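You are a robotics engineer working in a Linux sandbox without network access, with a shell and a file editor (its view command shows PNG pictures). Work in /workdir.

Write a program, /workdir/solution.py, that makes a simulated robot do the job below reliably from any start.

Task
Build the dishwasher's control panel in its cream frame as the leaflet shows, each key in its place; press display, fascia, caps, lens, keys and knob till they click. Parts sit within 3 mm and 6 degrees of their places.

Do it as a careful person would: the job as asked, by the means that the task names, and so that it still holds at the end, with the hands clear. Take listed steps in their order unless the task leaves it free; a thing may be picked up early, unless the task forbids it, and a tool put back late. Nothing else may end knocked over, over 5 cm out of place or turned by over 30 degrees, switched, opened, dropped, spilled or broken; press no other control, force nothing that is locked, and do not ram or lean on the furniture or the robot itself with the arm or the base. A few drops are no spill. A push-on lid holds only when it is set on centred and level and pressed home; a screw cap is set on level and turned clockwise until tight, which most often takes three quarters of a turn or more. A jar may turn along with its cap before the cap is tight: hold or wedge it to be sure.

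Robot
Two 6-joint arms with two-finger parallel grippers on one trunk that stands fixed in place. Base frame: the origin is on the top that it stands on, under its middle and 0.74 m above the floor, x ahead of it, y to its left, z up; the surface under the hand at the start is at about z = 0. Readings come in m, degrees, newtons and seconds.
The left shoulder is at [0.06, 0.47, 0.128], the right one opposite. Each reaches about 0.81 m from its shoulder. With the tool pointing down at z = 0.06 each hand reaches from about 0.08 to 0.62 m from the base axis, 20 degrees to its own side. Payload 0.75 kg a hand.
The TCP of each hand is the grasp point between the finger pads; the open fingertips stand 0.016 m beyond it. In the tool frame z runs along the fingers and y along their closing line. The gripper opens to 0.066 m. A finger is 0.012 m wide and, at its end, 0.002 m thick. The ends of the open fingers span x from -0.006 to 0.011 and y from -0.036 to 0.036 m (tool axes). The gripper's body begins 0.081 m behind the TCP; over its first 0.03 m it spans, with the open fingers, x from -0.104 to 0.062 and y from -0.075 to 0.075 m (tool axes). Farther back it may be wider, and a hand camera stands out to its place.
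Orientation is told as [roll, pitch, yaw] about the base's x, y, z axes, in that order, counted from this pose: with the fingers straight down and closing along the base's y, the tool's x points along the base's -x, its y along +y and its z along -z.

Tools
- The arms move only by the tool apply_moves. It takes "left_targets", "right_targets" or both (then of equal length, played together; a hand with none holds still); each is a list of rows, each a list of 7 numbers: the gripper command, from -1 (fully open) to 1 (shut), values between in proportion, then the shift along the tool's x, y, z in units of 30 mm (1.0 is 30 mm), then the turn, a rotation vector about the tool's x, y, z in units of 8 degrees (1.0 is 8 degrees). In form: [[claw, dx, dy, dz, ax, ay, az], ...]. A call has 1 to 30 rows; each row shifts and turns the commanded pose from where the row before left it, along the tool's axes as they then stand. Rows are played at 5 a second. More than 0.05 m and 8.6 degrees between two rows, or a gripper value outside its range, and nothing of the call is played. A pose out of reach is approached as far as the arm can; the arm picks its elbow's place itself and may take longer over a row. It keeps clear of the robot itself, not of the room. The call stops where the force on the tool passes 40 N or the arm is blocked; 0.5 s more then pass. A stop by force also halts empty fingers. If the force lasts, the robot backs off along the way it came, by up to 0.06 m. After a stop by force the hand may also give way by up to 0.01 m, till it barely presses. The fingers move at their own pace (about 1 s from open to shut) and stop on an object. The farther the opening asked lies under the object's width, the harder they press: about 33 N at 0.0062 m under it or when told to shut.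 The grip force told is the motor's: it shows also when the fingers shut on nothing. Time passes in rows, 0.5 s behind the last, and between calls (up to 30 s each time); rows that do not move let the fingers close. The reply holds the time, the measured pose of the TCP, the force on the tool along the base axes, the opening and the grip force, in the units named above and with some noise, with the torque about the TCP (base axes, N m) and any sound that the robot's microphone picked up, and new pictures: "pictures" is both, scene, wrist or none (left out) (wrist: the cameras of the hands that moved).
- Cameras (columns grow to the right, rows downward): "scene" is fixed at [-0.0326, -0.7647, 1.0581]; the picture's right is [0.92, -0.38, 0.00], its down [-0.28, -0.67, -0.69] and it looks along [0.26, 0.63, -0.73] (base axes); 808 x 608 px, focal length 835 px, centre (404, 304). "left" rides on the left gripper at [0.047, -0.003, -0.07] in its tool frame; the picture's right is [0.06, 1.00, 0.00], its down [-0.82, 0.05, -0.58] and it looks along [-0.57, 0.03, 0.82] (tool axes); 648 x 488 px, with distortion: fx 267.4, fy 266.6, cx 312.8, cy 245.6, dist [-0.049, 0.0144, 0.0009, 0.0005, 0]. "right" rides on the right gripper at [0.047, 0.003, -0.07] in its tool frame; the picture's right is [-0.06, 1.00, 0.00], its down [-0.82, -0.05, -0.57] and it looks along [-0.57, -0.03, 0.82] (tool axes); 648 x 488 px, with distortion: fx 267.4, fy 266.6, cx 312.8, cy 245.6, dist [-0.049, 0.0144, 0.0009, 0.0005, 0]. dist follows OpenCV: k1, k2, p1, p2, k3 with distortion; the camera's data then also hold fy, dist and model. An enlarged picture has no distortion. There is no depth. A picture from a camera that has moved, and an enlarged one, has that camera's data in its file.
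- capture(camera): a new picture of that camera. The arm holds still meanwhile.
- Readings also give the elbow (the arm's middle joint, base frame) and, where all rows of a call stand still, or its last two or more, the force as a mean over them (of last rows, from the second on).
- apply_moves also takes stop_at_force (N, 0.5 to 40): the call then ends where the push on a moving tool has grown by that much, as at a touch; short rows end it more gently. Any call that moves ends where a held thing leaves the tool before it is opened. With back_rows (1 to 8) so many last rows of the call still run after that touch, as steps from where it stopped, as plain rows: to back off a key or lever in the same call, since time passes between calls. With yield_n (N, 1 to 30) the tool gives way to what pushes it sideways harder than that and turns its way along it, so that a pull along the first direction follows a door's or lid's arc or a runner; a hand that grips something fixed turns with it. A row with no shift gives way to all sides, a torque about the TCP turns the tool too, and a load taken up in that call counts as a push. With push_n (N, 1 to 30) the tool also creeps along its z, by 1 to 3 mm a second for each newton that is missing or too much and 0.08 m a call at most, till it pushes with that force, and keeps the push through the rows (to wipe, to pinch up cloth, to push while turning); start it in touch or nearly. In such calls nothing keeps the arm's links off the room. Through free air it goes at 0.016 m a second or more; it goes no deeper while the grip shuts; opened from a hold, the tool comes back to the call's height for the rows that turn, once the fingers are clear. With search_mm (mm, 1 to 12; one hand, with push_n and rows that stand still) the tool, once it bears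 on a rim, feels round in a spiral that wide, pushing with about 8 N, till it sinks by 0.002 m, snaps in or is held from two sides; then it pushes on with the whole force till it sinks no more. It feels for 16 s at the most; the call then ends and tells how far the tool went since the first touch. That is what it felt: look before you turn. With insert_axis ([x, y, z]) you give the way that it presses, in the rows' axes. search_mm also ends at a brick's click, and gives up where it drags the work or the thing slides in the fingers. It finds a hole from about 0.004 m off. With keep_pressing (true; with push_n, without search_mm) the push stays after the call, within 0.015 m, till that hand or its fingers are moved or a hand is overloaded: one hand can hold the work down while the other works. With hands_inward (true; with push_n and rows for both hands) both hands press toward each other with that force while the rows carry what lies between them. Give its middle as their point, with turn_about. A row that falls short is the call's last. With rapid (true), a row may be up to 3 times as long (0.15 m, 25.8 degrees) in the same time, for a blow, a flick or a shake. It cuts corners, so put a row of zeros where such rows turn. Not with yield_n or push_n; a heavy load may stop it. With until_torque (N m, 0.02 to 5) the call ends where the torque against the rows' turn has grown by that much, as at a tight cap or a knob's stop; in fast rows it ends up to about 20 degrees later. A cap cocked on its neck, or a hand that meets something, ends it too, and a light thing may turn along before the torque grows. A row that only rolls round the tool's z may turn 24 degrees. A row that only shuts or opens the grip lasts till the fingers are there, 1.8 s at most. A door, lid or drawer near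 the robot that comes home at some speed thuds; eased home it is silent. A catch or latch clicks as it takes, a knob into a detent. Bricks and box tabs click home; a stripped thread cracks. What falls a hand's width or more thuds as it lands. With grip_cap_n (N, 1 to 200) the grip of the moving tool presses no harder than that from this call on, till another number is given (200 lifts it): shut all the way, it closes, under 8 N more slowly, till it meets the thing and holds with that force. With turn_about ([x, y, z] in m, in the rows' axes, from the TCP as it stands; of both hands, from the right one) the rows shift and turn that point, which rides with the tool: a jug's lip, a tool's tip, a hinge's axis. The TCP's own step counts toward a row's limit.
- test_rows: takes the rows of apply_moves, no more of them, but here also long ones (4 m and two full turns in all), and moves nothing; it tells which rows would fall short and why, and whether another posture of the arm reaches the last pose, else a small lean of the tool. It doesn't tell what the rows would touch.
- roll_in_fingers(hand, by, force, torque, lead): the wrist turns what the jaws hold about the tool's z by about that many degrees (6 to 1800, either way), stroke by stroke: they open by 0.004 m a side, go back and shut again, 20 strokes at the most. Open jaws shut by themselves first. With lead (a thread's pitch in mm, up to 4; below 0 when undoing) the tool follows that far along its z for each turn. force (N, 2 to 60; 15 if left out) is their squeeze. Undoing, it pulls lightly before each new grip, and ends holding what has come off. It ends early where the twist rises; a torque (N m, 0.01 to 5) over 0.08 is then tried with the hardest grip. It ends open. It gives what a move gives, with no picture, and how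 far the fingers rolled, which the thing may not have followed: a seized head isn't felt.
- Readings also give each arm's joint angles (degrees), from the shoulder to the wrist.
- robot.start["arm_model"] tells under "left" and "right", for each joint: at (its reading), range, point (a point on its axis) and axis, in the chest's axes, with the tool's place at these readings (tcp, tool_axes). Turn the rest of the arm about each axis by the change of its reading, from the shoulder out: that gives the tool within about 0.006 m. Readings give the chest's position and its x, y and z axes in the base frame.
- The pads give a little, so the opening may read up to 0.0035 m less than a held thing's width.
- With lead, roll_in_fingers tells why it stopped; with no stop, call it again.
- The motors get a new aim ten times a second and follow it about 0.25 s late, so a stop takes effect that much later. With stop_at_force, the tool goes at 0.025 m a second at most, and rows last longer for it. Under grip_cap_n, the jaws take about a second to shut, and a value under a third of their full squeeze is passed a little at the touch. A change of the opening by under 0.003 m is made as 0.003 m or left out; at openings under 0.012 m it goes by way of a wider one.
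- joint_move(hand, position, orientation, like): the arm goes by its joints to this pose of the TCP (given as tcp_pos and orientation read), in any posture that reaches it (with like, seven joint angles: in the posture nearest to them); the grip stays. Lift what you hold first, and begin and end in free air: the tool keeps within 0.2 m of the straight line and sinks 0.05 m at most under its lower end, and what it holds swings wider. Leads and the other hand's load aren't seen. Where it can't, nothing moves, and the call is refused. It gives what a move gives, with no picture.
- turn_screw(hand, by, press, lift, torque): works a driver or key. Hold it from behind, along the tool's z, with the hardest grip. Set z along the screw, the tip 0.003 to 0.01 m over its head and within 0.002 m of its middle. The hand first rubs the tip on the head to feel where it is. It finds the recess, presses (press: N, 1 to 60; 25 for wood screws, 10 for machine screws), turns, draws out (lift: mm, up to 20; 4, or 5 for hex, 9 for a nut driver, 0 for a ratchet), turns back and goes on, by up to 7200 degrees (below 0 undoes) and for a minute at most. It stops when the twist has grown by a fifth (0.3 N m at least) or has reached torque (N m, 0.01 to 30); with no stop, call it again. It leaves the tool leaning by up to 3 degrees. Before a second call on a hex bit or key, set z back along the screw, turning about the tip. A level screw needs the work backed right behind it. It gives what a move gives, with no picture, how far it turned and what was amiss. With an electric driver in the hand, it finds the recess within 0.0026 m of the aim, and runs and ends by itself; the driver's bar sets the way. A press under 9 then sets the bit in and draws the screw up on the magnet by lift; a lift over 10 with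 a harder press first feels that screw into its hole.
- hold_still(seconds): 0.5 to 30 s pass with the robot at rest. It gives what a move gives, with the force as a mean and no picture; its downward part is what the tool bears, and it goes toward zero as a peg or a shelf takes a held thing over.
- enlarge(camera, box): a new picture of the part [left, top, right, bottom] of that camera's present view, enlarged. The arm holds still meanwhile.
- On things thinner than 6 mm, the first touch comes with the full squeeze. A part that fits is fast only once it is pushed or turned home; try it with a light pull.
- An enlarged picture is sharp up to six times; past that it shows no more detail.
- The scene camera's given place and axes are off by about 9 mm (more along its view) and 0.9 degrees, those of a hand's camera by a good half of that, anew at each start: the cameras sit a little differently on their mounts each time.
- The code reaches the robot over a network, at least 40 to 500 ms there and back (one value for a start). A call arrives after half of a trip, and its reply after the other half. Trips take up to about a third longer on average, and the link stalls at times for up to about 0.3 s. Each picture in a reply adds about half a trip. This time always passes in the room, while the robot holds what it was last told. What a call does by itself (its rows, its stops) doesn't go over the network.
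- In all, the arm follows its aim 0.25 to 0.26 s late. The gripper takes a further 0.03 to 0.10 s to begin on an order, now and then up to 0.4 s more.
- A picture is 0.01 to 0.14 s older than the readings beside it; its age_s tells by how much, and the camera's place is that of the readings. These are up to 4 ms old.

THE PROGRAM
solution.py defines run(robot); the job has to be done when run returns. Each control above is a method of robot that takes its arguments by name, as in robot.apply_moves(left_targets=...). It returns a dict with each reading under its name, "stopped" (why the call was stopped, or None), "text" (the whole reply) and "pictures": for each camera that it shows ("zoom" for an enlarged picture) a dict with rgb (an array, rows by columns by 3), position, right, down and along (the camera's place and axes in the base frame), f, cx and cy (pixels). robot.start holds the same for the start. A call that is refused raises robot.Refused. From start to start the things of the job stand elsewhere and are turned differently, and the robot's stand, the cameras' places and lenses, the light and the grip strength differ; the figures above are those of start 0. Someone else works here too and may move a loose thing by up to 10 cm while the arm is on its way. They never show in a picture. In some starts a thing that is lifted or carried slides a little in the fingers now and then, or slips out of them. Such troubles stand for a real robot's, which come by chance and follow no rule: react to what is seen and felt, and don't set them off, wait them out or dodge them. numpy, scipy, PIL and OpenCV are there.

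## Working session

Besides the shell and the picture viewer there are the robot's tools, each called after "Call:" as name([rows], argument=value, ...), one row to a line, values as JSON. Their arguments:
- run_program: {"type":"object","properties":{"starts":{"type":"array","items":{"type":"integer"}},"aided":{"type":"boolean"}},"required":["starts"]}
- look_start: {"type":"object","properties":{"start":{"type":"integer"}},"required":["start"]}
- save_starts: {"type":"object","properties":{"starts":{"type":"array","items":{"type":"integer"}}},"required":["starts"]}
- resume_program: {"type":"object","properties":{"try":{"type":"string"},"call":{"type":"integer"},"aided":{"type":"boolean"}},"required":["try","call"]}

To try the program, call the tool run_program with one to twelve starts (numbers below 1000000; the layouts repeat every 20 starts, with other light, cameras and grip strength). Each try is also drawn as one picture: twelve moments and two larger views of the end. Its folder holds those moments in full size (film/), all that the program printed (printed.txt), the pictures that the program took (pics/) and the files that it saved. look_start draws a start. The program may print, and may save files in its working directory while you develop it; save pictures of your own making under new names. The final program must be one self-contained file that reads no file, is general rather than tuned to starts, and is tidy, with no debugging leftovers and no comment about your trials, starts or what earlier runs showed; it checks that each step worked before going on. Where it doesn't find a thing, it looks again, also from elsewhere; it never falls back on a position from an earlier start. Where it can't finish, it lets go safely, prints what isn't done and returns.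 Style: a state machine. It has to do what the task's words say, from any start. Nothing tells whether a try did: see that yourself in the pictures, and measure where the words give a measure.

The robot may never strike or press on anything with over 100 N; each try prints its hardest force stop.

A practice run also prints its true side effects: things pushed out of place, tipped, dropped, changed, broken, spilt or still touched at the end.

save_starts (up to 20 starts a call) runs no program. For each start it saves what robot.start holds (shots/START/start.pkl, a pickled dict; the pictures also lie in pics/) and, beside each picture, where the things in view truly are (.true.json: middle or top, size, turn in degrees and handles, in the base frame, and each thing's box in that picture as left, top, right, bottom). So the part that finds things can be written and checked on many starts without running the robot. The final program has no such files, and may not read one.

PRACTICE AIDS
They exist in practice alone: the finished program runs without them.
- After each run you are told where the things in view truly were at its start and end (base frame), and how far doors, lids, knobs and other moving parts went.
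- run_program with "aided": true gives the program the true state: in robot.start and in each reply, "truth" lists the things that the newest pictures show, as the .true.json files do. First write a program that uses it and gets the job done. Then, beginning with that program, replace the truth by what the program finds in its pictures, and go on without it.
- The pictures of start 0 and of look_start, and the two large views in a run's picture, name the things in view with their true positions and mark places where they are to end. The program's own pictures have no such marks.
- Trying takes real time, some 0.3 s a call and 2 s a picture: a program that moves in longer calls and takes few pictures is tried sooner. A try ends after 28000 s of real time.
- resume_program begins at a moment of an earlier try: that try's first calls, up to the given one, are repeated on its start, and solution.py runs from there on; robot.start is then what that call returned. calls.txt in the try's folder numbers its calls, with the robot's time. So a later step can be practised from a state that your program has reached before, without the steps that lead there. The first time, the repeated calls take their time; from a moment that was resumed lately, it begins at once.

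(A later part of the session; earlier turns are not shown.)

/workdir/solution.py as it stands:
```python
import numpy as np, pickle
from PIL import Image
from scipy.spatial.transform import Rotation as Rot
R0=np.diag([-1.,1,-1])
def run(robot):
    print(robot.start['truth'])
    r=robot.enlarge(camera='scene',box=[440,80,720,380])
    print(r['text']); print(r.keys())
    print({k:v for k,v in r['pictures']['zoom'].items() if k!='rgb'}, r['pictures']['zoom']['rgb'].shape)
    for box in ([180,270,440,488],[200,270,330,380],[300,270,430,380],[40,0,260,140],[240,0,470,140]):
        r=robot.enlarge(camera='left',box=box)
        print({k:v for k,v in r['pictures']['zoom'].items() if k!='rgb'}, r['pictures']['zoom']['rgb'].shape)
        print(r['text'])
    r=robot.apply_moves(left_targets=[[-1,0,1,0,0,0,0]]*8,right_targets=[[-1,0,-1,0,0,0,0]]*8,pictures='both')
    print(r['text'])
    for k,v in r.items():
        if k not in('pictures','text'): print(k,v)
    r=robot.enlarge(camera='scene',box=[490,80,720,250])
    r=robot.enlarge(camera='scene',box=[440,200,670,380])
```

Call:
run_program(starts=[0], aided=true)

```text
start 0: the program ran to its end; ended at 5 s after 9 calls; force stops 0; side effects: none; picture: runs/003_start0/film.png
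truly, at the start (base frame, m): circuit board middle [0.408, 0.305, 0.05], turned -90.0 degrees; light guide middle [0.323, 0.43, 0.028], turned -90.0 degrees; dial ring middle [0.485, -0.115, 0.025], turned -90.0 degrees; display module middle [0.323, 0.32, 0.028], turned -90.0 degrees; panel fascia middle [0.408, -0.135, 0.032], turned -90.0 degrees; end cap middle [0.408, 0.48, 0.031], turned -90.0 degrees; end cap middle [0.408, -0.31, 0.031], turned -90.0 degrees; display lens middle [0.481, 0.385, 0.027], turned -90.0 degrees; power key middle [0.323, -0.27, 0.029], turned -90.0 degrees; option key middle [0.323, -0.12, 0.029], turned -90.0 degrees; option key middle [0.323, -0.22, 0.029], turned -90.0 degrees; option key middle [0.323, -0.32, 0.029], turned -90.0 degrees; start key middle [0.323, -0.17, 0.029], turned -90.0 degrees; programme knob middle [0.485, -0.205, 0.031], turned -90.0 degrees; panel frame middle [0.278, 0.085, 0.033], turned -90.0 degrees; panel kit board middle [0.363, 0.085, 0.016], turned -90.0 degrees
truly, at the end (base frame, m): circuit board middle [0.408, 0.305, 0.05], turned -90.0 degrees; light guide middle [0.323, 0.43, 0.028], turned -90.0 degrees; display module middle [0.323, 0.32, 0.028], turned -90.0 degrees; panel fascia middle [0.408, -0.135, 0.032], turned -90.0 degrees; end cap middle [0.408, 0.48, 0.031], turned -90.0 degrees; end cap middle [0.408, -0.31, 0.031], turned -90.0 degrees; display lens middle [0.481, 0.385, 0.027], turned -90.0 degrees; power key middle [0.323, -0.27, 0.029], turned -90.0 degrees; option key middle [0.323, -0.12, 0.029], turned -90.0 degrees; option key middle [0.323, -0.22, 0.029], turned -90.0 degrees; option key middle [0.323, -0.32, 0.029], turned -90.0 degrees; start key middle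 [0.323, -0.17, 0.029], turned -90.0 degrees; panel frame middle [0.278, 0.085, 0.033], turned -90.0 degrees; panel kit board middle [0.363, 0.085, 0.016], turned -90.0 degrees; panel leaflet middle [0.643, 0.096, 0.133], turned -88.0 degrees
66
right_gripper_force 0.1
right_joint angles [17.8, -15.2, 0.0, 105.0, 0.0, 91.1, 17.6]
right_elbow [0.0399, -0.4761, 0.4328]
left joints allow a turn about the tool's z of [190.0, -150.0]
right joints allow a turn about the tool's z of [150.0, -190.0]
chest position [-0.0002, -0.0001, 0.1281]
chest axes [[1.0, 0.0, 0.0], [0.0, 1.0, 0.0], [0.0, 0.0, 1.0]]
truth [{'name': 'circuit board', 'centre': [0.408, 0.305, 0.05], 'size': [0.27, 0.046, 0.04], 'yaw': -90.0, 'tilt': 0, 'foot_top_z': [0.03, 0.07]}, {'name': 'light guide', 'centre': [0.323, 0.43, 0.028], 'size': [0.096, 0.009, 0.012], 'yaw': -90.0, 'tilt': 0, 'foot_top_z': [0.022, 0.034]}, {'name': 'display module', 'centre': [0.323, 0.32, 0.028], 'size': [0.056, 0.022, 0.011], 'yaw': -90.0, 'tilt': 0, 'foot_top_z': [0.022, 0.033]}, {'name': 'panel fascia', 'centre': [0.408, -0.135, 0.032], 'size': [0.279, 0.058, 0.02], 'yaw': -90.0, 'tilt': 0, 'foot_top_z': [0.022, 0.042]}, {'name': 'end cap', 'centre': [0.408, 0.48, 0.031], 'size': [0.02, 0.058, 0.017], 'yaw': -90.0, 'tilt': 0, 'foot_top_z': [0.022, 0.039]}, {'name': 'end cap', 'centre': [0.408, -0.31, 0.031], 'size': [0.02, 0.058, 0.017], 'yaw': -90.0, 'tilt': 0, 'foot_top_z': [0.022, 0.039]}, {'name': 'display lens', 'centre': [0.481, 0.385, 0.027], 'size': [0.066, 0.03, 0.009], 'yaw': -90.0, 'tilt': 0, 'foot_top_z': [0.022, 0.031]}, {'name': 'power key', 'centre': [0.323, -0.27, 0.029], 'size': [0.02, 0.014, 0.014], 'yaw': -90.0, 'tilt': 0, 'foot_top_z': [0.022, 0.036]}, {'name': 'option key', 'centre': [0.323, -0.12, 0.029],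 'size': [0.02, 0.014, 0.014], 'yaw': -90.0, 'tilt': 0, 'foot_top_z': [0.022, 0.036]}, {'name': 'option key', 'centre': [0.323, -0.22, 0.029], 'size': [0.02, 0.014, 0.014], 'yaw': -90.0, 'tilt': 0, 'foot_top_z': [0.022, 0.036]}, {'name': 'option key', 'centre': [0.323, -0.32, 0.029], 'size': [0.02, 0.014, 0.014], 'yaw': -90.0, 'tilt': 0, 'foot_top_z': [0.022, 0.036]}, {'name': 'start key', 'centre': [0.323, -0.17, 0.029], 'size': [0.02, 0.014, 0.014], 'yaw': -90.0, 'tilt': 0, 'foot_top_z': [0.022, 0.036]}, {'name': 'panel frame', 'centre': [0.278, 0.085, 0.033], 'size': [0.32, 0.058, 0.022], 'yaw': -90.0, 'tilt': 0, 'foot_top_z': [0.022, 0.044]}, {'name': 'panel kit board', 'centre': [0.363, 0.085, 0.016], 'size': [0.86, 0.32, 0.031], 'yaw': -90.0, 'tilt': 0, 'foot_top_z': [0.0, 0.031]}, {'name': 'panel leaflet', 'centre': [0.643, 0.096, 0.133], 'size': [0.42, 0.193, 0.265], 'yaw': -88.0, 'tilt': 0, 'foot_top_z': [0.0, 0.265]}]
```

```bash
cd /workdir; ls -R runs/003_start0; cut -c1-600 runs/003_start0/printed.txt | head -70; cat runs/003_start0/calls.txt
```

```text
runs/003_start0:
calls.txt
film
film.png
pics
printed.txt
solution.py

runs/003_start0/film:
00_0s.png
01_0s.png
02_0s.png
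03_4s.png
04_4s.png
05_4s.png
06_4s.png
07_4s.png
08_4s.png
09_5s.png
10_5s.png
11_5s.png

runs/003_start0/pics:
000_left.json
000_left.png
000_right.json
000_right.png
000_scene.json
000_scene.png
001_zoom.json
001_zoom.png
002_zoom.json
002_zoom.png
003_zoom.json
003_zoom.png
004_zoom.json
004_zoom.png
005_zoom.json
005_zoom.png
006_zoom.json
006_zoom.png
007_left.json
007_left.png
007_right.json
007_right.png
007_scene.json
007_scene.png
008_zoom.json
008_zoom.png
009_zoom.json
009_zoom.png
[{'name': 'circuit board', 'centre': [0.408, 0.305, 0.05], 'size': [0.27, 0.046, 0.04], 'yaw': -90.0, 'tilt': 0, 'foot_top_z': [0.03, 0.07]}, {'name': 'light guide', 'centre': [0.323, 0.43, 0.028], 'size': [0.096, 0.009, 0.012], 'yaw': -90.0, 'tilt': 0, 'foot_top_z': [0.022, 0.034]}, {'name': 'dial ring', 'centre': [0.485, -0.115, 0.025], 'size': [0.046, 0.046, 0.006], 'yaw': -90.0, 'tilt': 0, 'foot_top_z': [0.022, 0.028]}, {'name': 'display module', 'centre': [0.323, 0.32, 0.028], 'size': [0.056, 0.022, 0.011], 'yaw': -90.0, 'tilt': 0, 'foot_top_z': [0.022, 0.033]}, {'name': 'panel fascia', '
2.03 times; it has an f, cx and cy of its own
dict_keys(['stopped', 'text', '2.03 times; it has an f, cx and cy of its own', 'truth', 'pictures'])
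{'position': array([-0.0326, -0.7647,  1.0581]), 'right': array([ 0.923 , -0.3849,  0.    ]), 'down': array([-0.2797, -0.6706, -0.6871]), 'along': array([ 0.2645,  0.6341, -0.7266]), 'f': 1692.7, 'cx': 47.3, 'cy': 454.0, 'age_s': 0.091} (608, 808, 3)
{'position': array([0.2757, 0.1386, 0.3052]), 'right': array([-0.0547,  0.9984,  0.0117]), 'down': array([0.8225, 0.0384, 0.5675]), 'along': array([ 0.5661,  0.0407, -0.8233]), 'f': 572.9, 'cx': 330.7, 'cy': -52.5, 'age_s': 0.032} (488, 648, 3)
2.14 times; it has an f, cx and cy of its own
{'position': array([0.2757, 0.1386, 0.3052]), 'right': array([-0.0547,  0.9984,  0.0117]), 'down': array([0.8225, 0.0384, 0.5675]), 'along': array([ 0.5661,  0.0407, -0.8233]), 'f': 1155.7, 'cx': 534.8, 'cy': -105.7, 'age_s': 0.028} (488, 648, 3)
4.32 times; it has an f, cx and cy of its own
{'position': array([0.2757, 0.1386, 0.3052]), 'right': array([-0.0547,  0.9984,  0.0117]), 'down': array([0.8225, 0.0384, 0.5675]), 'along': array([ 0.5661,  0.0408, -0.8233]), 'f': 1156.5, 'cx': 93.8, 'cy': -105.8, 'age_s': 0.042} (488, 648, 3)
4.32 times; it has an f, cx and cy of its own
{'position': array([0.2757, 0.1386, 0.3052]), 'right': array([-0.0547,  0.9984,  0.0118]), 'down': array([0.8225, 0.0383, 0.5674]), 'along': array([ 0.5661,  0.0408, -0.8233]), 'f': 746.3, 'cx': 797.0, 'cy': 738.0, 'age_s': 0.028} (488, 648, 3)
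2.79 times; it has an f, cx and cy of its own
{'position': array([0.2757, 0.1386, 0.3052]), 'right': array([-0.0547,  0.9984,  0.0118]), 'down': array([0.8225, 0.0383, 0.5674]), 'along': array([ 0.5661,  0.0408, -0.8233]), 'f': 724.1, 'cx': 204.8, 'cy': 716.0, 'age_s': 0.028} (488, 648, 3)
2.71 times; it has an f, cx and cy of its own
clock: 4.0
left_tcp_pos: [0.3258, 0.3811, 0.2357]
left_orientation: [0.0, 0.7, -0.2]
left_force: [4.9, -1.5, 1.3]
left_ft_torque: [-0.09, -0.11, 0.04]
left_opening: 0.066
left_gripper_force: 0.0
left_joint angles: [18.3, -14.5, 0.0, 104.1, 0.2, 91.1, 18.1]
left_elbow: [0.043, 0.475, 0.4329]
right_tcp_pos: [0.3226, -0.3853, 0.234]
right_orientation: [-0.3, 0.8, 0.2]
right_force: [4.9, 1.5, 2.7]
right_ft_torque: [0.04, 0.1, 0.0]
right_opening: 0.066
right_gripper_force: 0.1
right_joint angles: [17.8, -15.2, 0.0, 105.0, 0.0, 91.1, 17.6]
right_elbow: [0.0399, -0.4761, 0.4328]
left joints allow a turn about the tool's z of: [190.0, -150.0]
right joints allow a turn about the tool's z of: [150.0, -190.0]
chest position: [-0.0002, -0.0001, 0.1281]
chest axes: [[1.0, 0.0, 0.0], [0.0, 1.0, 0.0], [0.0, 0.0, 1.0]]
stopped None
clock 4.0
left_tcp_pos [0.3258, 0.3811, 0.2357]
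left_orientation [0.0, 0.7, -0.2]
left_force [4.9, -1.5, 1.3]
left_ft_torque [-0.09, -0.11, 0.04]
left_opening 0.066
left_gripper_force 0.0
left_joint angles [18.3, -14.5, 0.0, 104.1, 0.2, 91.1, 18.1]
left_elbow [0.043, 0.475, 0.4329]
right_tcp_pos [0.3226, -0.3853, 0.234]
right_orientation [-0.3, 0.8, 0.2]
right_force [4.9, 1.5, 2.7]
right_ft_torque [0.04, 0.1, 0.0]
right_opening 0.066
right_gripper_force 0.1
right_joint angles [17.8, -15.2, 0.0, 105.0, 0.0, 91.1, 17.6]
right_elbow [0.0399, -0.4761, 0.4328]
left joints allow a turn about the tool's z of [190.0, -150.0]
right joints allow a turn about the tool's z of [150.0, -190.0]
chest position [-0.0002, -0.0001, 0.1281]
chest axes [[1.0, 0.0, 0.0], [0.0, 1.0, 0.0], [0.0, 0.0, 1.0]]
truth [{'name': 'circuit board', 'centre': [0.408, 0.305, 0.05], 'size': [0.27, 0.046, 0.04], 'yaw': -90.0, 'tilt': 0, 'foot_top_z': [0.03, 0.07]}, {'name': 'light guide', 'centre': [0.323, 0.43, 0.028], 'size': [0.096, 0.009, 0.012], 'yaw': -90.0, 'tilt': 0, 'foot_top_z': [0.022, 0.034]}, {'name': 'display module', 'centre': [0.323, 0.32, 0.028], 'size': [0.056, 0.022, 0.011], 'yaw': -90.0, 'tilt': 0, 'foot_top_z': [0.022, 0.033]}, {'name': 'panel fascia', 'centre': [0.408, -0.135, 0.032], 'size': [0.279, 0.058, 0.02], 'yaw': -90.0, 'tilt': 0, 'foot_top_z': [0.022, 0.042]}, {'name': 'end cap'
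1 0.1 s enlarge
2 0.4 s enlarge
3 0.7 s enlarge
4 1.0 s enlarge
5 1.3 s enlarge
6 1.6 s enlarge
7 4.0 s apply_moves
8 4.6 s enlarge
9 4.8 s enlarge
```

View /workdir/runs/003_start0/pics/008_zoom.png

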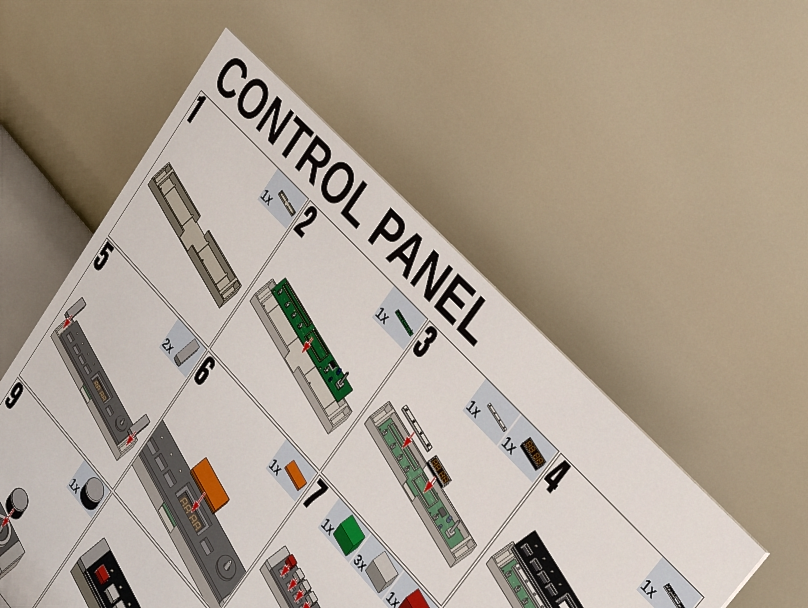

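View /workdir/runs/003_start0/pics/009_zoom.png

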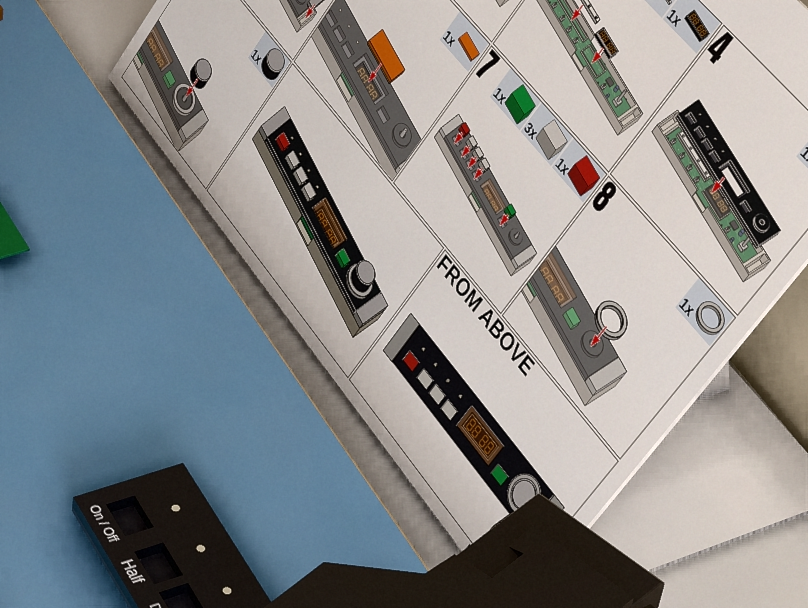

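View /workdir/runs/003_start0/pics/002_zoom.png

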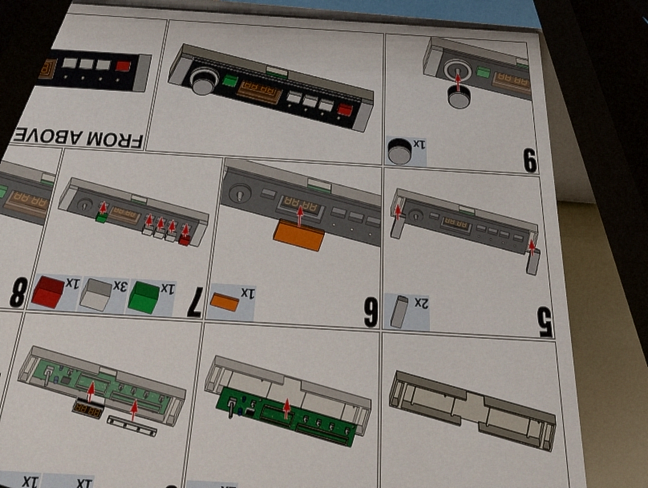

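View /workdir/runs/003_start0/film.png

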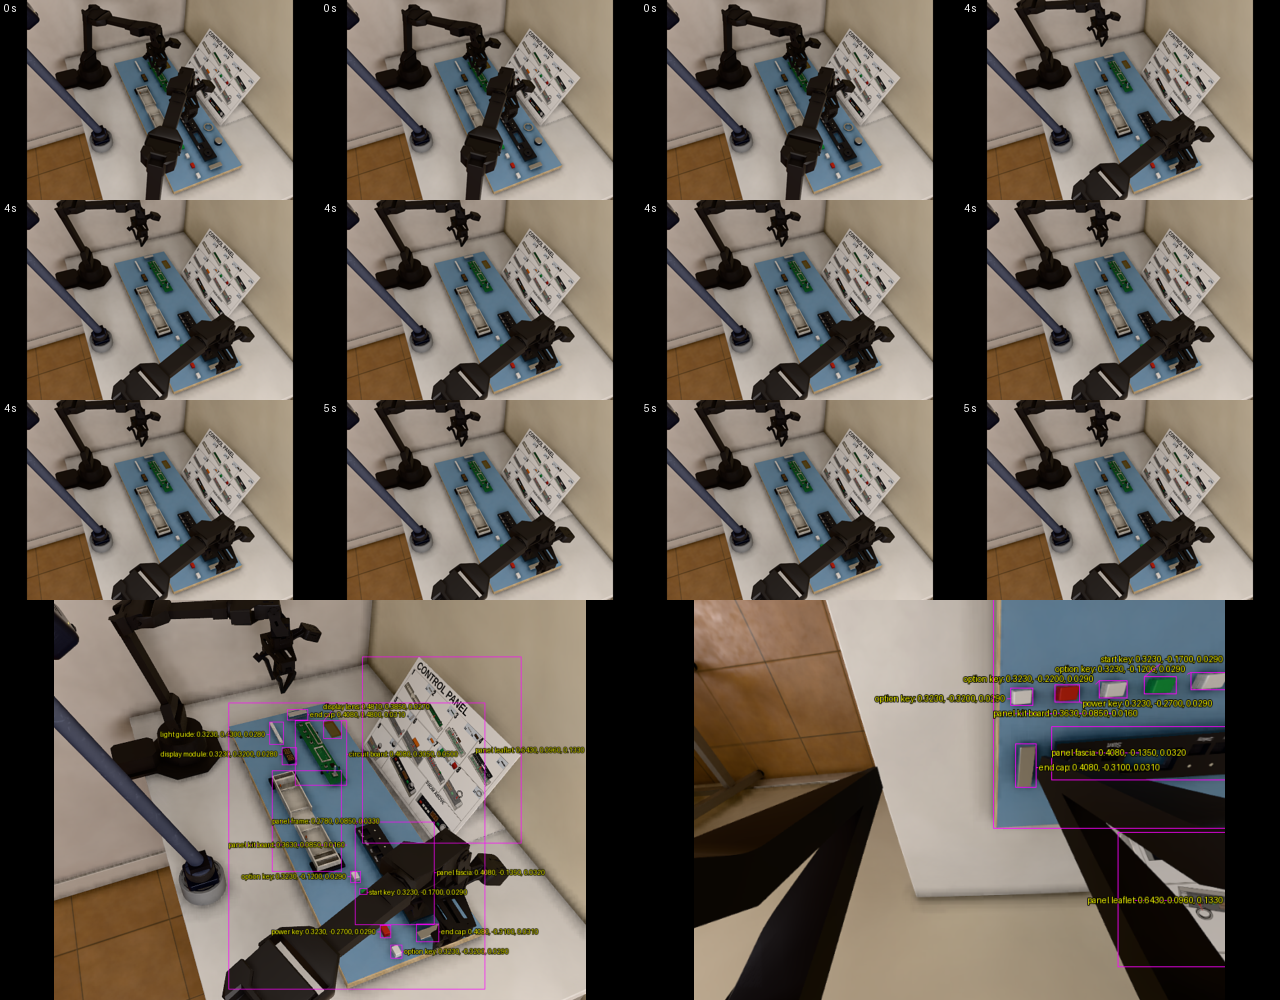

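```bash
cd /workdir; cat > exlib.py <<'E'
import numpy as np, pickle, math
from PIL import Image
from scipy.spatial.transform import Rotation as Rot
R0=np.diag([-1.,1,-1])
def ori(r,p,y): return Rot.from_euler('xyz',[r,p,y],degrees=True).as_matrix()@R0
class X:
    def __init__(s,robot):
        s.r=robot; s.last=robot.start; s.claw={'left':-1,'right':-1}; s.log=[]; s.n=0
    def call(s,name,**k):
        r=getattr(s.r,name)(**k); s.n+=1
        if 'left_tcp_pos' in r: s.last=r
        s.log.append((s.n,name,k,{a:b for a,b in r.items() if a!='pictures'}))
        return r
    def pose(s,h): return np.array(s.last[h+'_tcp_pos']),ori(*s.last[h+'_orientation'])
    def rows(s,h,p,R,step=0.03,astep=7):
        p0,Ra=s.pose(h); p=np.array(p,float)
        rv=Rot.from_matrix(Ra.T@R).as_rotvec(degrees=True)
        n=int(max(1,math.ceil(np.linalg.norm(p-p0)/step),math.ceil(np.linalg.norm(rv)/astep)))
        out=[];Rc=Ra
        for i in range(n):
            out.append([s.claw[h]]+list(Rc.T@(p-p0)/n/0.03)+list(rv/n/8))
            Rc=Rc@Rot.from_rotvec(rv/n,degrees=True).as_matrix()
        return [[float(v) for v in r] for r in out]
    def go(s,h,p,R,step=0.03,**k):
        rows=s.rows(h,p,R,step)
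        while rows:
            r=s.call('apply_moves',**{h+'_targets':rows[:30]},**k); rows=rows[30:]
        print(s.n,'go',h,np.round(p,4),'->',r[h+'_tcp_pos'],r[h+'_orientation'],r[h+'_force'],r['stopped'])
        return r
    def zoomat(s,h,P,size,cam):
        d=np.array(P)-cam['position']; z=d@cam['along']
        u=cam['cx']+cam['f']*(d@cam['right'])/z; v=cam['cy']+cam['f']*(d@cam['down'])/z
        w=size*cam['f']/z/2; hh=w*0.753
        H,W=cam['rgb'].shape[:2]
        u=min(max(u,w),W-w);v=min(max(v,hh),H-hh)
        r=s.call('enlarge',camera=h,box=[int(max(0,u-w)),int(max(0,v-hh)),int(min(W,u+w)),int(min(H,v+hh))])
        print(s.n,'zoom',h,P,size,r['text'])
        return r
    def save(s): pickle.dump(s.log,open('log.pkl','wb'))
E
cat > ex1.py <<'E'
def run(robot):
    x=X(robot)
    for box in ([380,265,470,333],[290,265,380,333],[200,265,300,340],[320,335,428,416],[240,335,348,416],[170,335,278,416],[320,407,428,488],[240,407,348,488],[160,407,268,488],[100,407,208,488]):
        x.call('enlarge',camera='left',box=box)
    x.go('right',[0.32,-0.35,0.23],ori(0,0,0))
    # frame
    for p,o,tg in [([0.22,0.16,0.14],(0,0,0),[(0.278,0.22,0.035),(0.278,0.15,0.035),(0.278,0.085,0.035)]),
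                   ([0.26,0.0,0.14],(0,0,0),[(0.278,0.02,0.035),(0.278,-0.05,0.035)]),
                   ([0.40,0.37,0.14],(0,0,0),[(0.408,0.40,0.035),(0.408,0.33,0.035),(0.323,0.43,0.028),(0.323,0.32,0.028)]),
                   ([0.40,0.24,0.14],(0,0,0),[(0.408,0.27,0.035),(0.408,0.21,0.035)]),
                   ([0.46,0.43,0.12],(0,0,0),[(0.408,0.48,0.035),(0.481,0.385,0.027)]),
                   ]:
        r=x.go('left',p,ori(*o),pictures='wrist')
        for t in tg: x.zoomat('left',t,0.11,r['pictures']['left'])
    x.go('left',[0.32,0.35,0.23],ori(0,0,0))
    for p,o,tg in [([0.42,-0.07,0.14],(0,0,0),[(0.408,-0.04,0.035),(0.408,-0.11,0.035)]),
                   ([0.42,-0.22,0.14],(0,0,0),[(0.408,-0.17,0.035),(0.408,-0.24,0.035),(0.408,-0.31,0.035)]),
                   ([0.49,-0.16,0.12],(0,0,0),[(0.485,-0.115,0.025),(0.485,-0.205,0.035)]),
                   ([0.32,-0.22,0.10],(0,0,0),[(0.323,-0.245,0.03),(0.323,-0.195,0.03)]),
                   ]:
        r=x.go('right',p,ori(*o),pictures='wrist')
        for t in tg: x.zoomat('right',t,0.11,r['pictures']['right'])
    x.save()
E
cat exlib.py ex1.py > solution.py
```

```text
(no output)
```

Call:
run_program(starts=[0], aided=true)

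```text
start 0: the program ran to its end; ended at 33 s after 43 calls; force stops 0; side effects: none; picture: runs/004_start0/film.png
truly, at the start (base frame, m): circuit board middle [0.408, 0.305, 0.05], turned -90.0 degrees; light guide middle [0.323, 0.43, 0.028], turned -90.0 degrees; dial ring middle [0.485, -0.115, 0.025], turned -90.0 degrees; display module middle [0.323, 0.32, 0.028], turned -90.0 degrees; panel fascia middle [0.408, -0.135, 0.032], turned -90.0 degrees; end cap middle [0.408, 0.48, 0.031], turned -90.0 degrees; end cap middle [0.408, -0.31, 0.031], turned -90.0 degrees; display lens middle [0.481, 0.385, 0.027], turned -90.0 degrees; power key middle [0.323, -0.27, 0.029], turned -90.0 degrees; option key middle [0.323, -0.12, 0.029], turned -90.0 degrees; option key middle [0.323, -0.22, 0.029], turned -90.0 degrees; option key middle [0.323, -0.32, 0.029], turned -90.0 degrees; start key middle [0.323, -0.17, 0.029], turned -90.0 degrees; programme knob middle [0.485, -0.205, 0.031], turned -90.0 degrees; panel frame middle [0.278, 0.085, 0.033], turned -90.0 degrees; panel kit board middle [0.363, 0.085, 0.016], turned -90.0 degrees
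truly, at the end (base frame, m): circuit board middle [0.408, 0.305, 0.05], turned -90.0 degrees; light guide middle [0.323, 0.43, 0.028], turned -90.0 degrees; dial ring middle [0.485, -0.115, 0.025], turned -90.0 degrees; display module middle [0.323, 0.32, 0.028], turned -90.0 degrees; panel fascia middle [0.408, -0.135, 0.032], turned -90.0 degrees; end cap middle [0.408, 0.48, 0.031], turned -90.0 degrees; end cap middle [0.408, -0.31, 0.031], turned -90.0 degrees; display lens middle [0.481, 0.385, 0.027], turned -90.0 degrees; power key middle [0.323, -0.27, 0.029], turned -90.0 degrees; option key middle [0.323, -0.12, 0.029], turned -90.0 degrees; option key middle [0.323, -0.22, 0.029], turned -90.0 degrees; option key middle [0.323, -0.32, 0.029], turned -90.0 degrees; start key middle [0.323, -0.17, 0.029], turned -90.0 degrees; programme knob middle [0.485, -0.205, 0.031], turned -90.0 degrees; panel frame middle [0.278, 0.085, 0.033], turned -90.0 degrees; panel kit board middle [0.363, 0.085, 0.016], turned -90.0 degrees
ft [0.26 0.   0.14] -> [0.259, 0.0033, 0.1457] [-0.4, -0.5, 0.1] [-2.3, 6.6, -1.0] None
17 zoom left (0.278, 0.02, 0.035) 0.11 4.04 times; it has an f, cx and cy of its own
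18 zoom left (0.278, -0.05, 0.035) 0.11 3.95 times; it has an f, cx and cy of its own
19 go left [0.4  0.37 0.14] -> [0.4, 0.3668, 0.1329] [-1.0, 0.8, 0.0] [2.6, -0.4, 0.5] None
20 zoom left (0.408, 0.4, 0.035) 0.11 3.67 times; it has an f, cx and cy of its own
21 zoom left (0.408, 0.33, 0.035) 0.11 3.62 times; it has an f, cx and cy of its own
22 zoom left (0.323, 0.43, 0.028) 0.11 2.69 times; it has an f, cx and cy of its own
23 zoom left (0.323, 0.32, 0.028) 0.11 2.64 times; it has an f, cx and cy of its own
24 go left [0.4  0.24 0.14] -> [0.399, 0.2414, 0.1418] [0.2, -0.3, -0.5] [-4.7, 2.9, -1.0] None
25 zoom left (0.408, 0.27, 0.035) 0.11 3.82 times; it has an f, cx and cy of its own
26 zoom left (0.408, 0.21, 0.035) 0.11 3.77 times; it has an f, cx and cy of its own
27 go left [0.46 0.43 0.12] -> [0.4552, 0.4285, 0.1203] [0.1, 0.4, 0.3] [-4.6, 0.2, 1.3] None
28 zoom left (0.408, 0.48, 0.035) 0.11 2.70 times; it has an f, cx and cy of its own
29 zoom left (0.481, 0.385, 0.027) 0.11 3.76 times; it has an f, cx and cy of its own
30 go left [0.32 0.35 0.23] -> [0.3249, 0.3512, 0.2256] [0.0, 0.0, 0.0] [3.8, -2.9, 0.9] None
31 go right [ 0.42 -0.07  0.14] -> [0.4202, -0.0723, 0.1428] [0.0, -0.4, 0.1] [-6.9, -6.7, -2.9] None
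32 zoom right (0.408, -0.04, 0.035) 0.11 3.44 times; it has an f, cx and cy of its own
33 zoom right (0.408, -0.11, 0.035) 0.11 3.49 times; it has an f, cx and cy of its own
34 go right [ 0.42 -0.22  0.14] -> [0.4215, -0.2175, 0.133] [-0.6, 0.4, 0.1] [5.7, 3.8, 0.4] None
35 zoom right (0.408, -0.17, 0.035) 0.11 3.26 times; it has an f, cx and cy of its own
36 zoom right (0.408, -0.24, 0.035) 0.11 3.35 times; it has an f, cx and cy of its own
37 zoom right (0.408, -0.31, 0.035) 0.11 3.35 times; it has an f, cx and cy of its own
38 go right [ 0.49 -0.16  0.12] -> [0.4879, -0.162, 0.1288] [0.2, -0.5, 0.2] [-7.7, -5.0, -0.7] None
39 zoom right (0.485, -0.115, 0.025) 0.11 3.50 times; it has an f, cx and cy of its own
40 zoom right (0.485, -0.205, 0.035) 0.11 3.38 times; it has an f, cx and cy of its own
41 go right [ 0.32 -0.22  0.1 ] -> [0.3227, -0.2187, 0.095] [-0.2, 0.4, 0.0] [4.5, 3.6, -0.1] None
42 zoom right (0.323, -0.245, 0.03) 0.11 2.97 times; it has an f, cx and cy of its own
43 zoom right (0.323, -0.195, 0.03) 0.11 2.93 times; it has an f, cx and cy of its own
```

```bash
cd /workdir; ls runs/004_start0; P=runs/004_start0/pics; python3 - <<'E'
from PIL import Image
P='runs/004_start0/pics/'
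for name,ids in [('l1',[9,8,7,10]),('l2',[4,5,6,1]),]:
    ims=[Image.open(P+'%03d_zoom.png'%i).rotate(180) for i in ids]
    M=Image.new('RGB',(1296,976))
    for k,i in enumerate(ims): M.paste(i,((k%2)*648,(k//2)*488))
    M.save('v/%s.png'%name)
E
```

```text
calls.txt
film
film.png
log.pkl
pics
printed.txt
solution.py
```

View /workdir/v/l1.png

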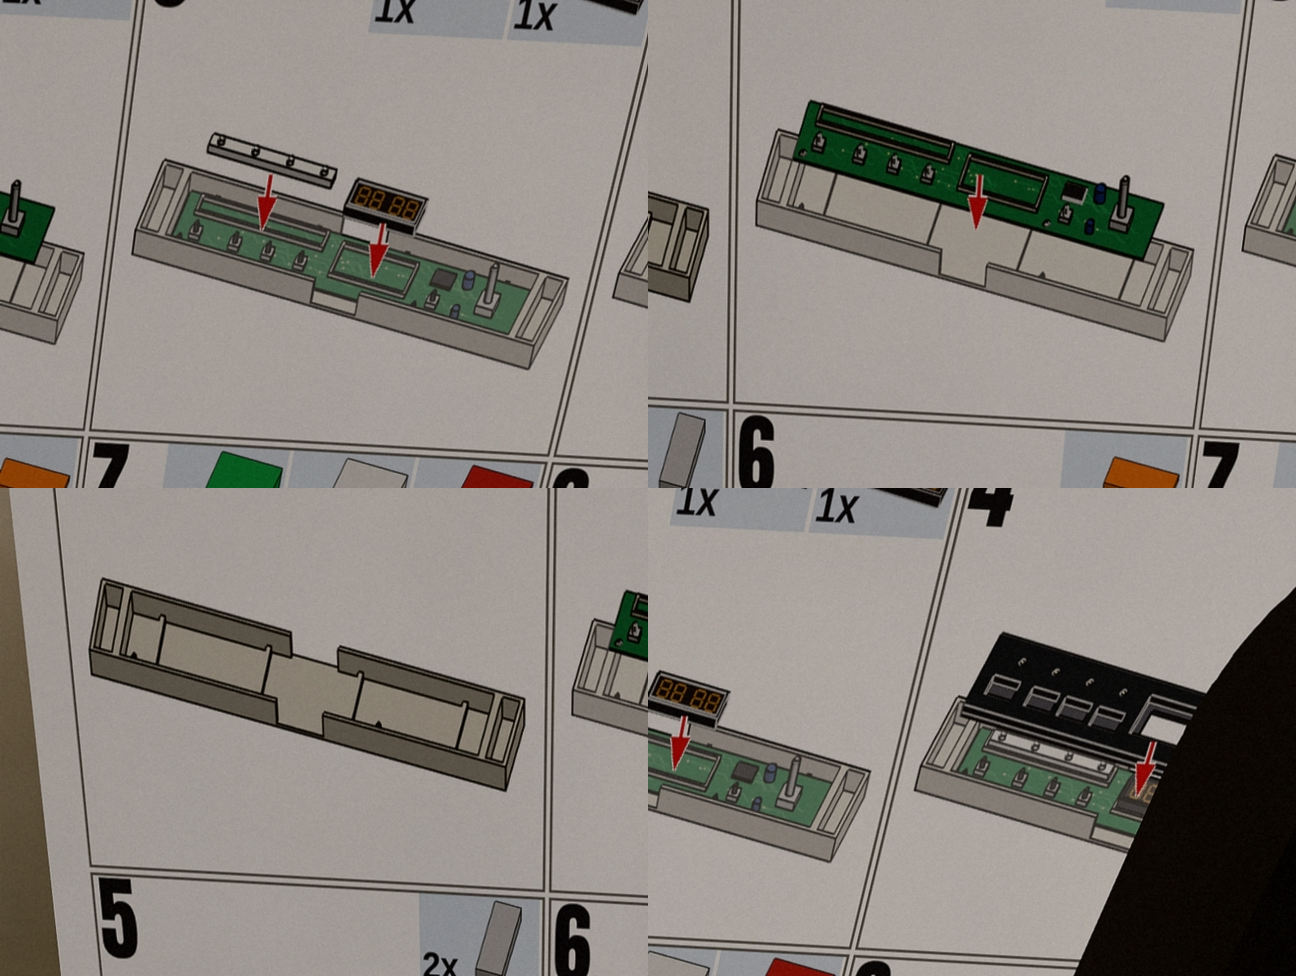

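View /workdir/v/l2.png

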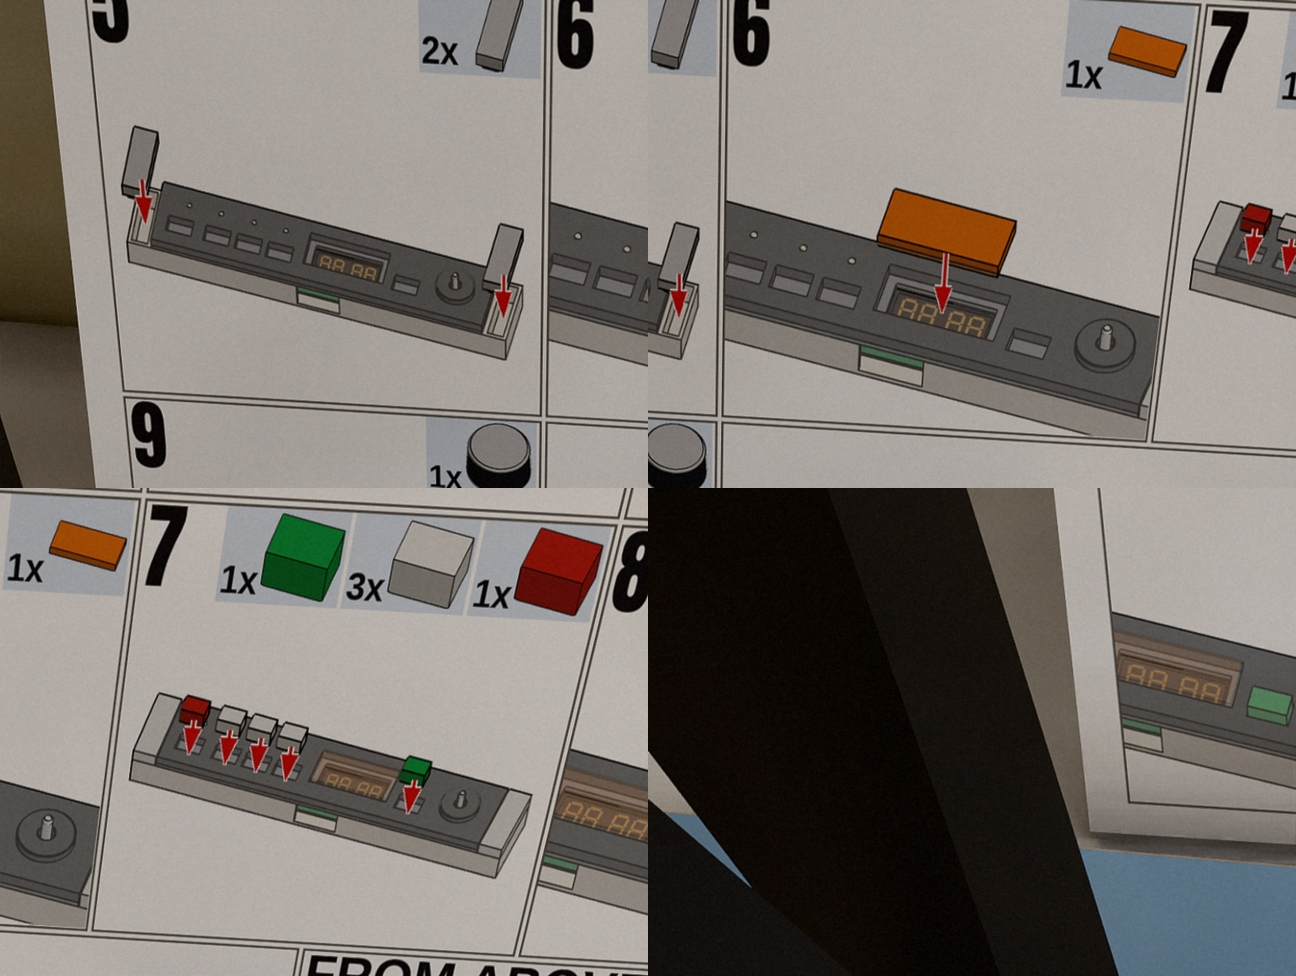

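```bash
cd /workdir; cat > m4.py <<'E'
import sys,glob
from PIL import Image, ImageDraw
import numpy as np
run,out,gam=sys.argv[1],sys.argv[2],float(sys.argv[3]); ids=sys.argv[4:]
P=glob.glob('runs/%s*'%run)[0]+'/pics/'
ims=[]
for i in ids:
    f=glob.glob(P+('%03d_*.png'%int(i) if i.isdigit() else i+'.png'))[0]
    im=Image.open(f).convert('RGB'); a=np.asarray(im)/255.
    im=Image.fromarray((255*a**gam).astype('uint8')); ImageDraw.Draw(im).text((4,4),i,fill=(255,255,0)); ims.append(im)
c=2 if len(ims)<=4 else 3
W=max(i.width for i in ims);H=max(i.height for i in ims)
M=Image.new('RGB',(W*min(c,len(ims)),H*((len(ims)+c-1)//c)))
for k,i in enumerate(ims): M.paste(i,((k%c)*W,(k//c)*H))
M.save('v/%s.png'%out)
E
python3 m4.py 004 a 0.8 13 14 15 16 17 18; python3 m4.py 004 b 0.7 20 21 22 23 25 26;  python3 m4.py 004 c 0.55 32 33 35 36 37 39; python3 m4.py 004 d 0.8 28 29 40 42
```

```text
Traceback (most recent call last):
  File "/workdir/m4.py", line 8, in <module>
    f=glob.glob(P+('%03d_*.png'%int(i) if i.isdigit() else i+'.png'))[0]
      ~~~~~~~~~~~~~~~~~~~~~~~~~~~~~~~~~~~~~~~~~~~~~~~~~~~~~~~~~~~~~~~^^^
IndexError: list index out of range
Traceback (most recent call last):
  File "/workdir/m4.py", line 8, in <module>
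    f=glob.glob(P+('%03d_*.png'%int(i) if i.isdigit() else i+'.png'))[0]
      ~~~~~~~~~~~~~~~~~~~~~~~~~~~~~~~~~~~~~~~~~~~~~~~~~~~~~~~~~~~~~~~^^^
IndexError: list index out of range
```

View /workdir/v/a.png

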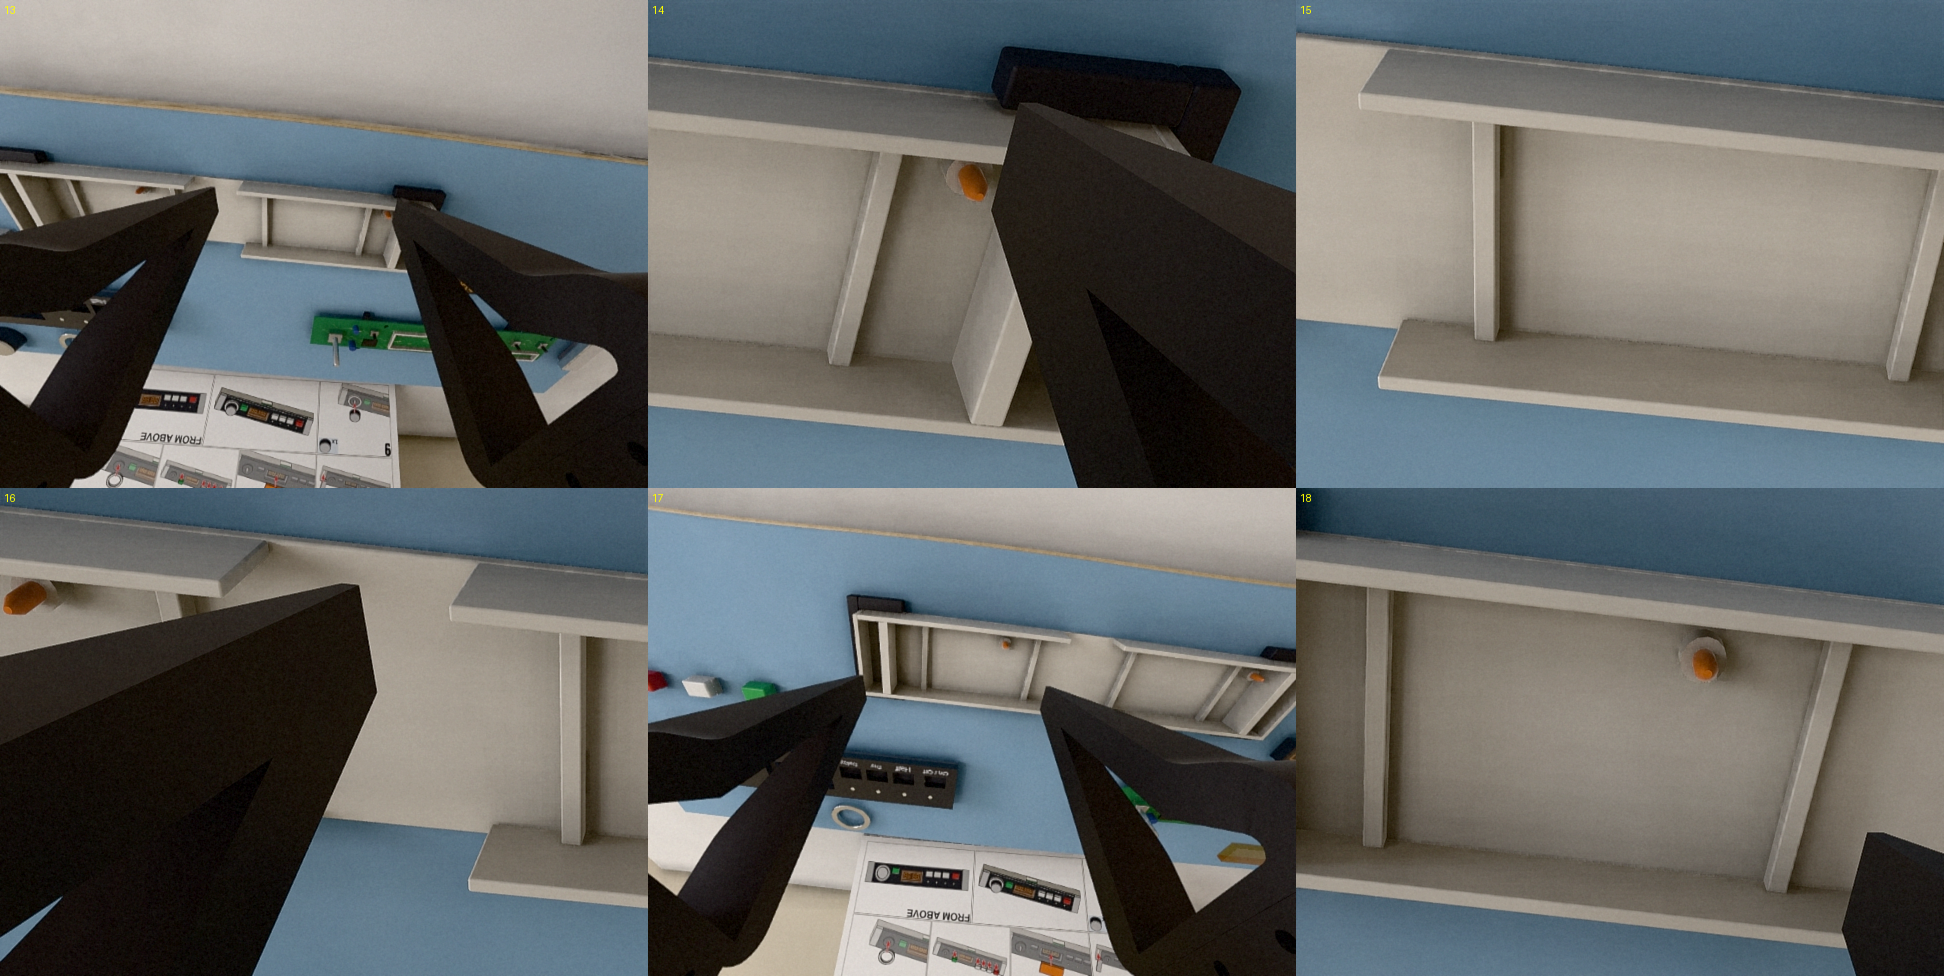

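View /workdir/v/b.png

```text
The path /workdir/v/b.png does not exist. Please provide a valid path.
```

View /workdir/v/c.png

```text
The path /workdir/v/c.png does not exist. Please provide a valid path.
```

View /workdir/v/d.png

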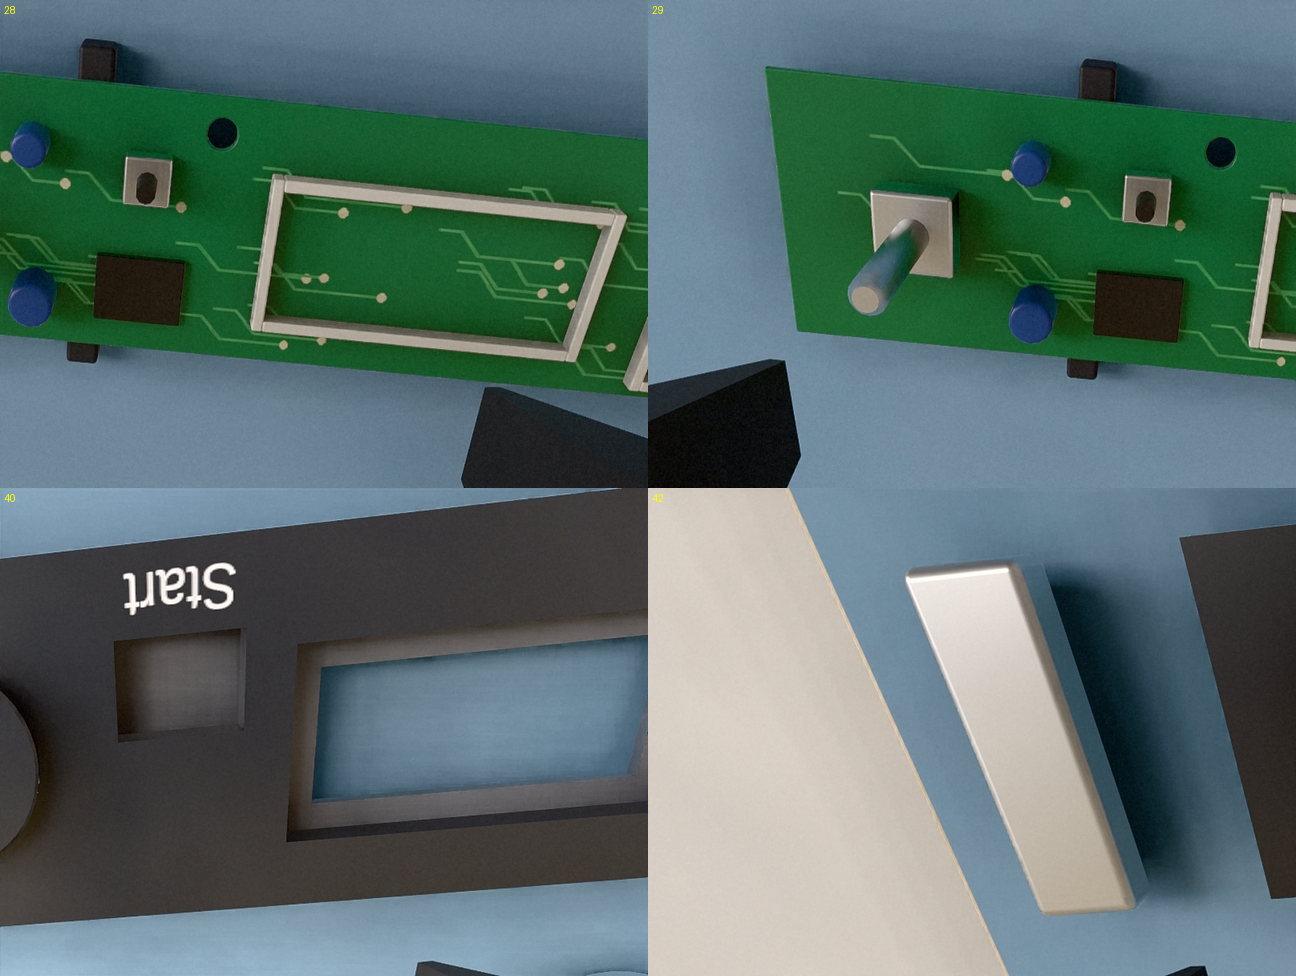

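```bash
cd /workdir; ls runs/004_start0/pics | grep png | tr '\n' ' '; cat runs/004_start0/calls.txt | tr '\n' ';'
```

```text
000_left.png 000_right.png 000_scene.png 001_zoom.png 002_zoom.png 003_zoom.png 004_zoom.png 005_zoom.png 006_zoom.png 007_zoom.png 008_zoom.png 009_zoom.png 010_zoom.png 013_left.png 014_zoom.png 015_zoom.png 016_zoom.png 017_left.png 018_zoom.png 019_zoom.png 021_left.png 022_zoom.png 023_zoom.png 024_zoom.png 025_zoom.png 026_left.png 028_zoom.png 029_zoom.png 030_left.png 031_zoom.png 032_zoom.png 035_right.png 036_zoom.png 037_zoom.png 038_right.png 040_zoom.png 041_zoom.png 042_zoom.png 043_right.png 044_zoom.png 045_zoom.png 046_right.png 048_zoom.png 049_zoom.png 1 0.1 s enlarge;2 0.4 s enlarge;3 0.7 s enlarge;4 1.0 s enlarge;5 1.3 s enlarge;6 1.6 s enlarge;7 1.9 s enlarge;8 2.2 s enlarge;9 2.5 s enlarge;10 2.8 s enlarge;11 5.0 s apply_moves;12 6.7 s apply_moves;13 7.0 s enlarge;14 7.3 s enlarge;15 7.6 s enlarge;16 9.7 s apply_moves;17 9.9 s enlarge;18 10.2 s enlarge;19 13.8 s apply_moves;20 14.1 s enlarge;21 14.3 s enlarge;22 14.6 s enlarge;23 14.8 s enlarge;24 16.7 s apply_moves;25 16.9 s enlarge;26 17.2 s enlarge;27 19.4 s apply_moves;28 19.7 s enlarge;29 19.9 s enlarge;30 22.1 s apply_moves;31 25.1 s apply_moves;32 25.4 s enlarge;33 25.7 s enlarge;34 27.4 s apply_moves;35 27.8 s enlarge;36 28.1 s enlarge;37 28.4 s enlarge;38 30.1 s apply_moves;39 30.4 s enlarge;40 30.7 s enlarge;41 32.7 s apply_moves;42 33.0 s enlarge;43 33.2 s enlarge;
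```

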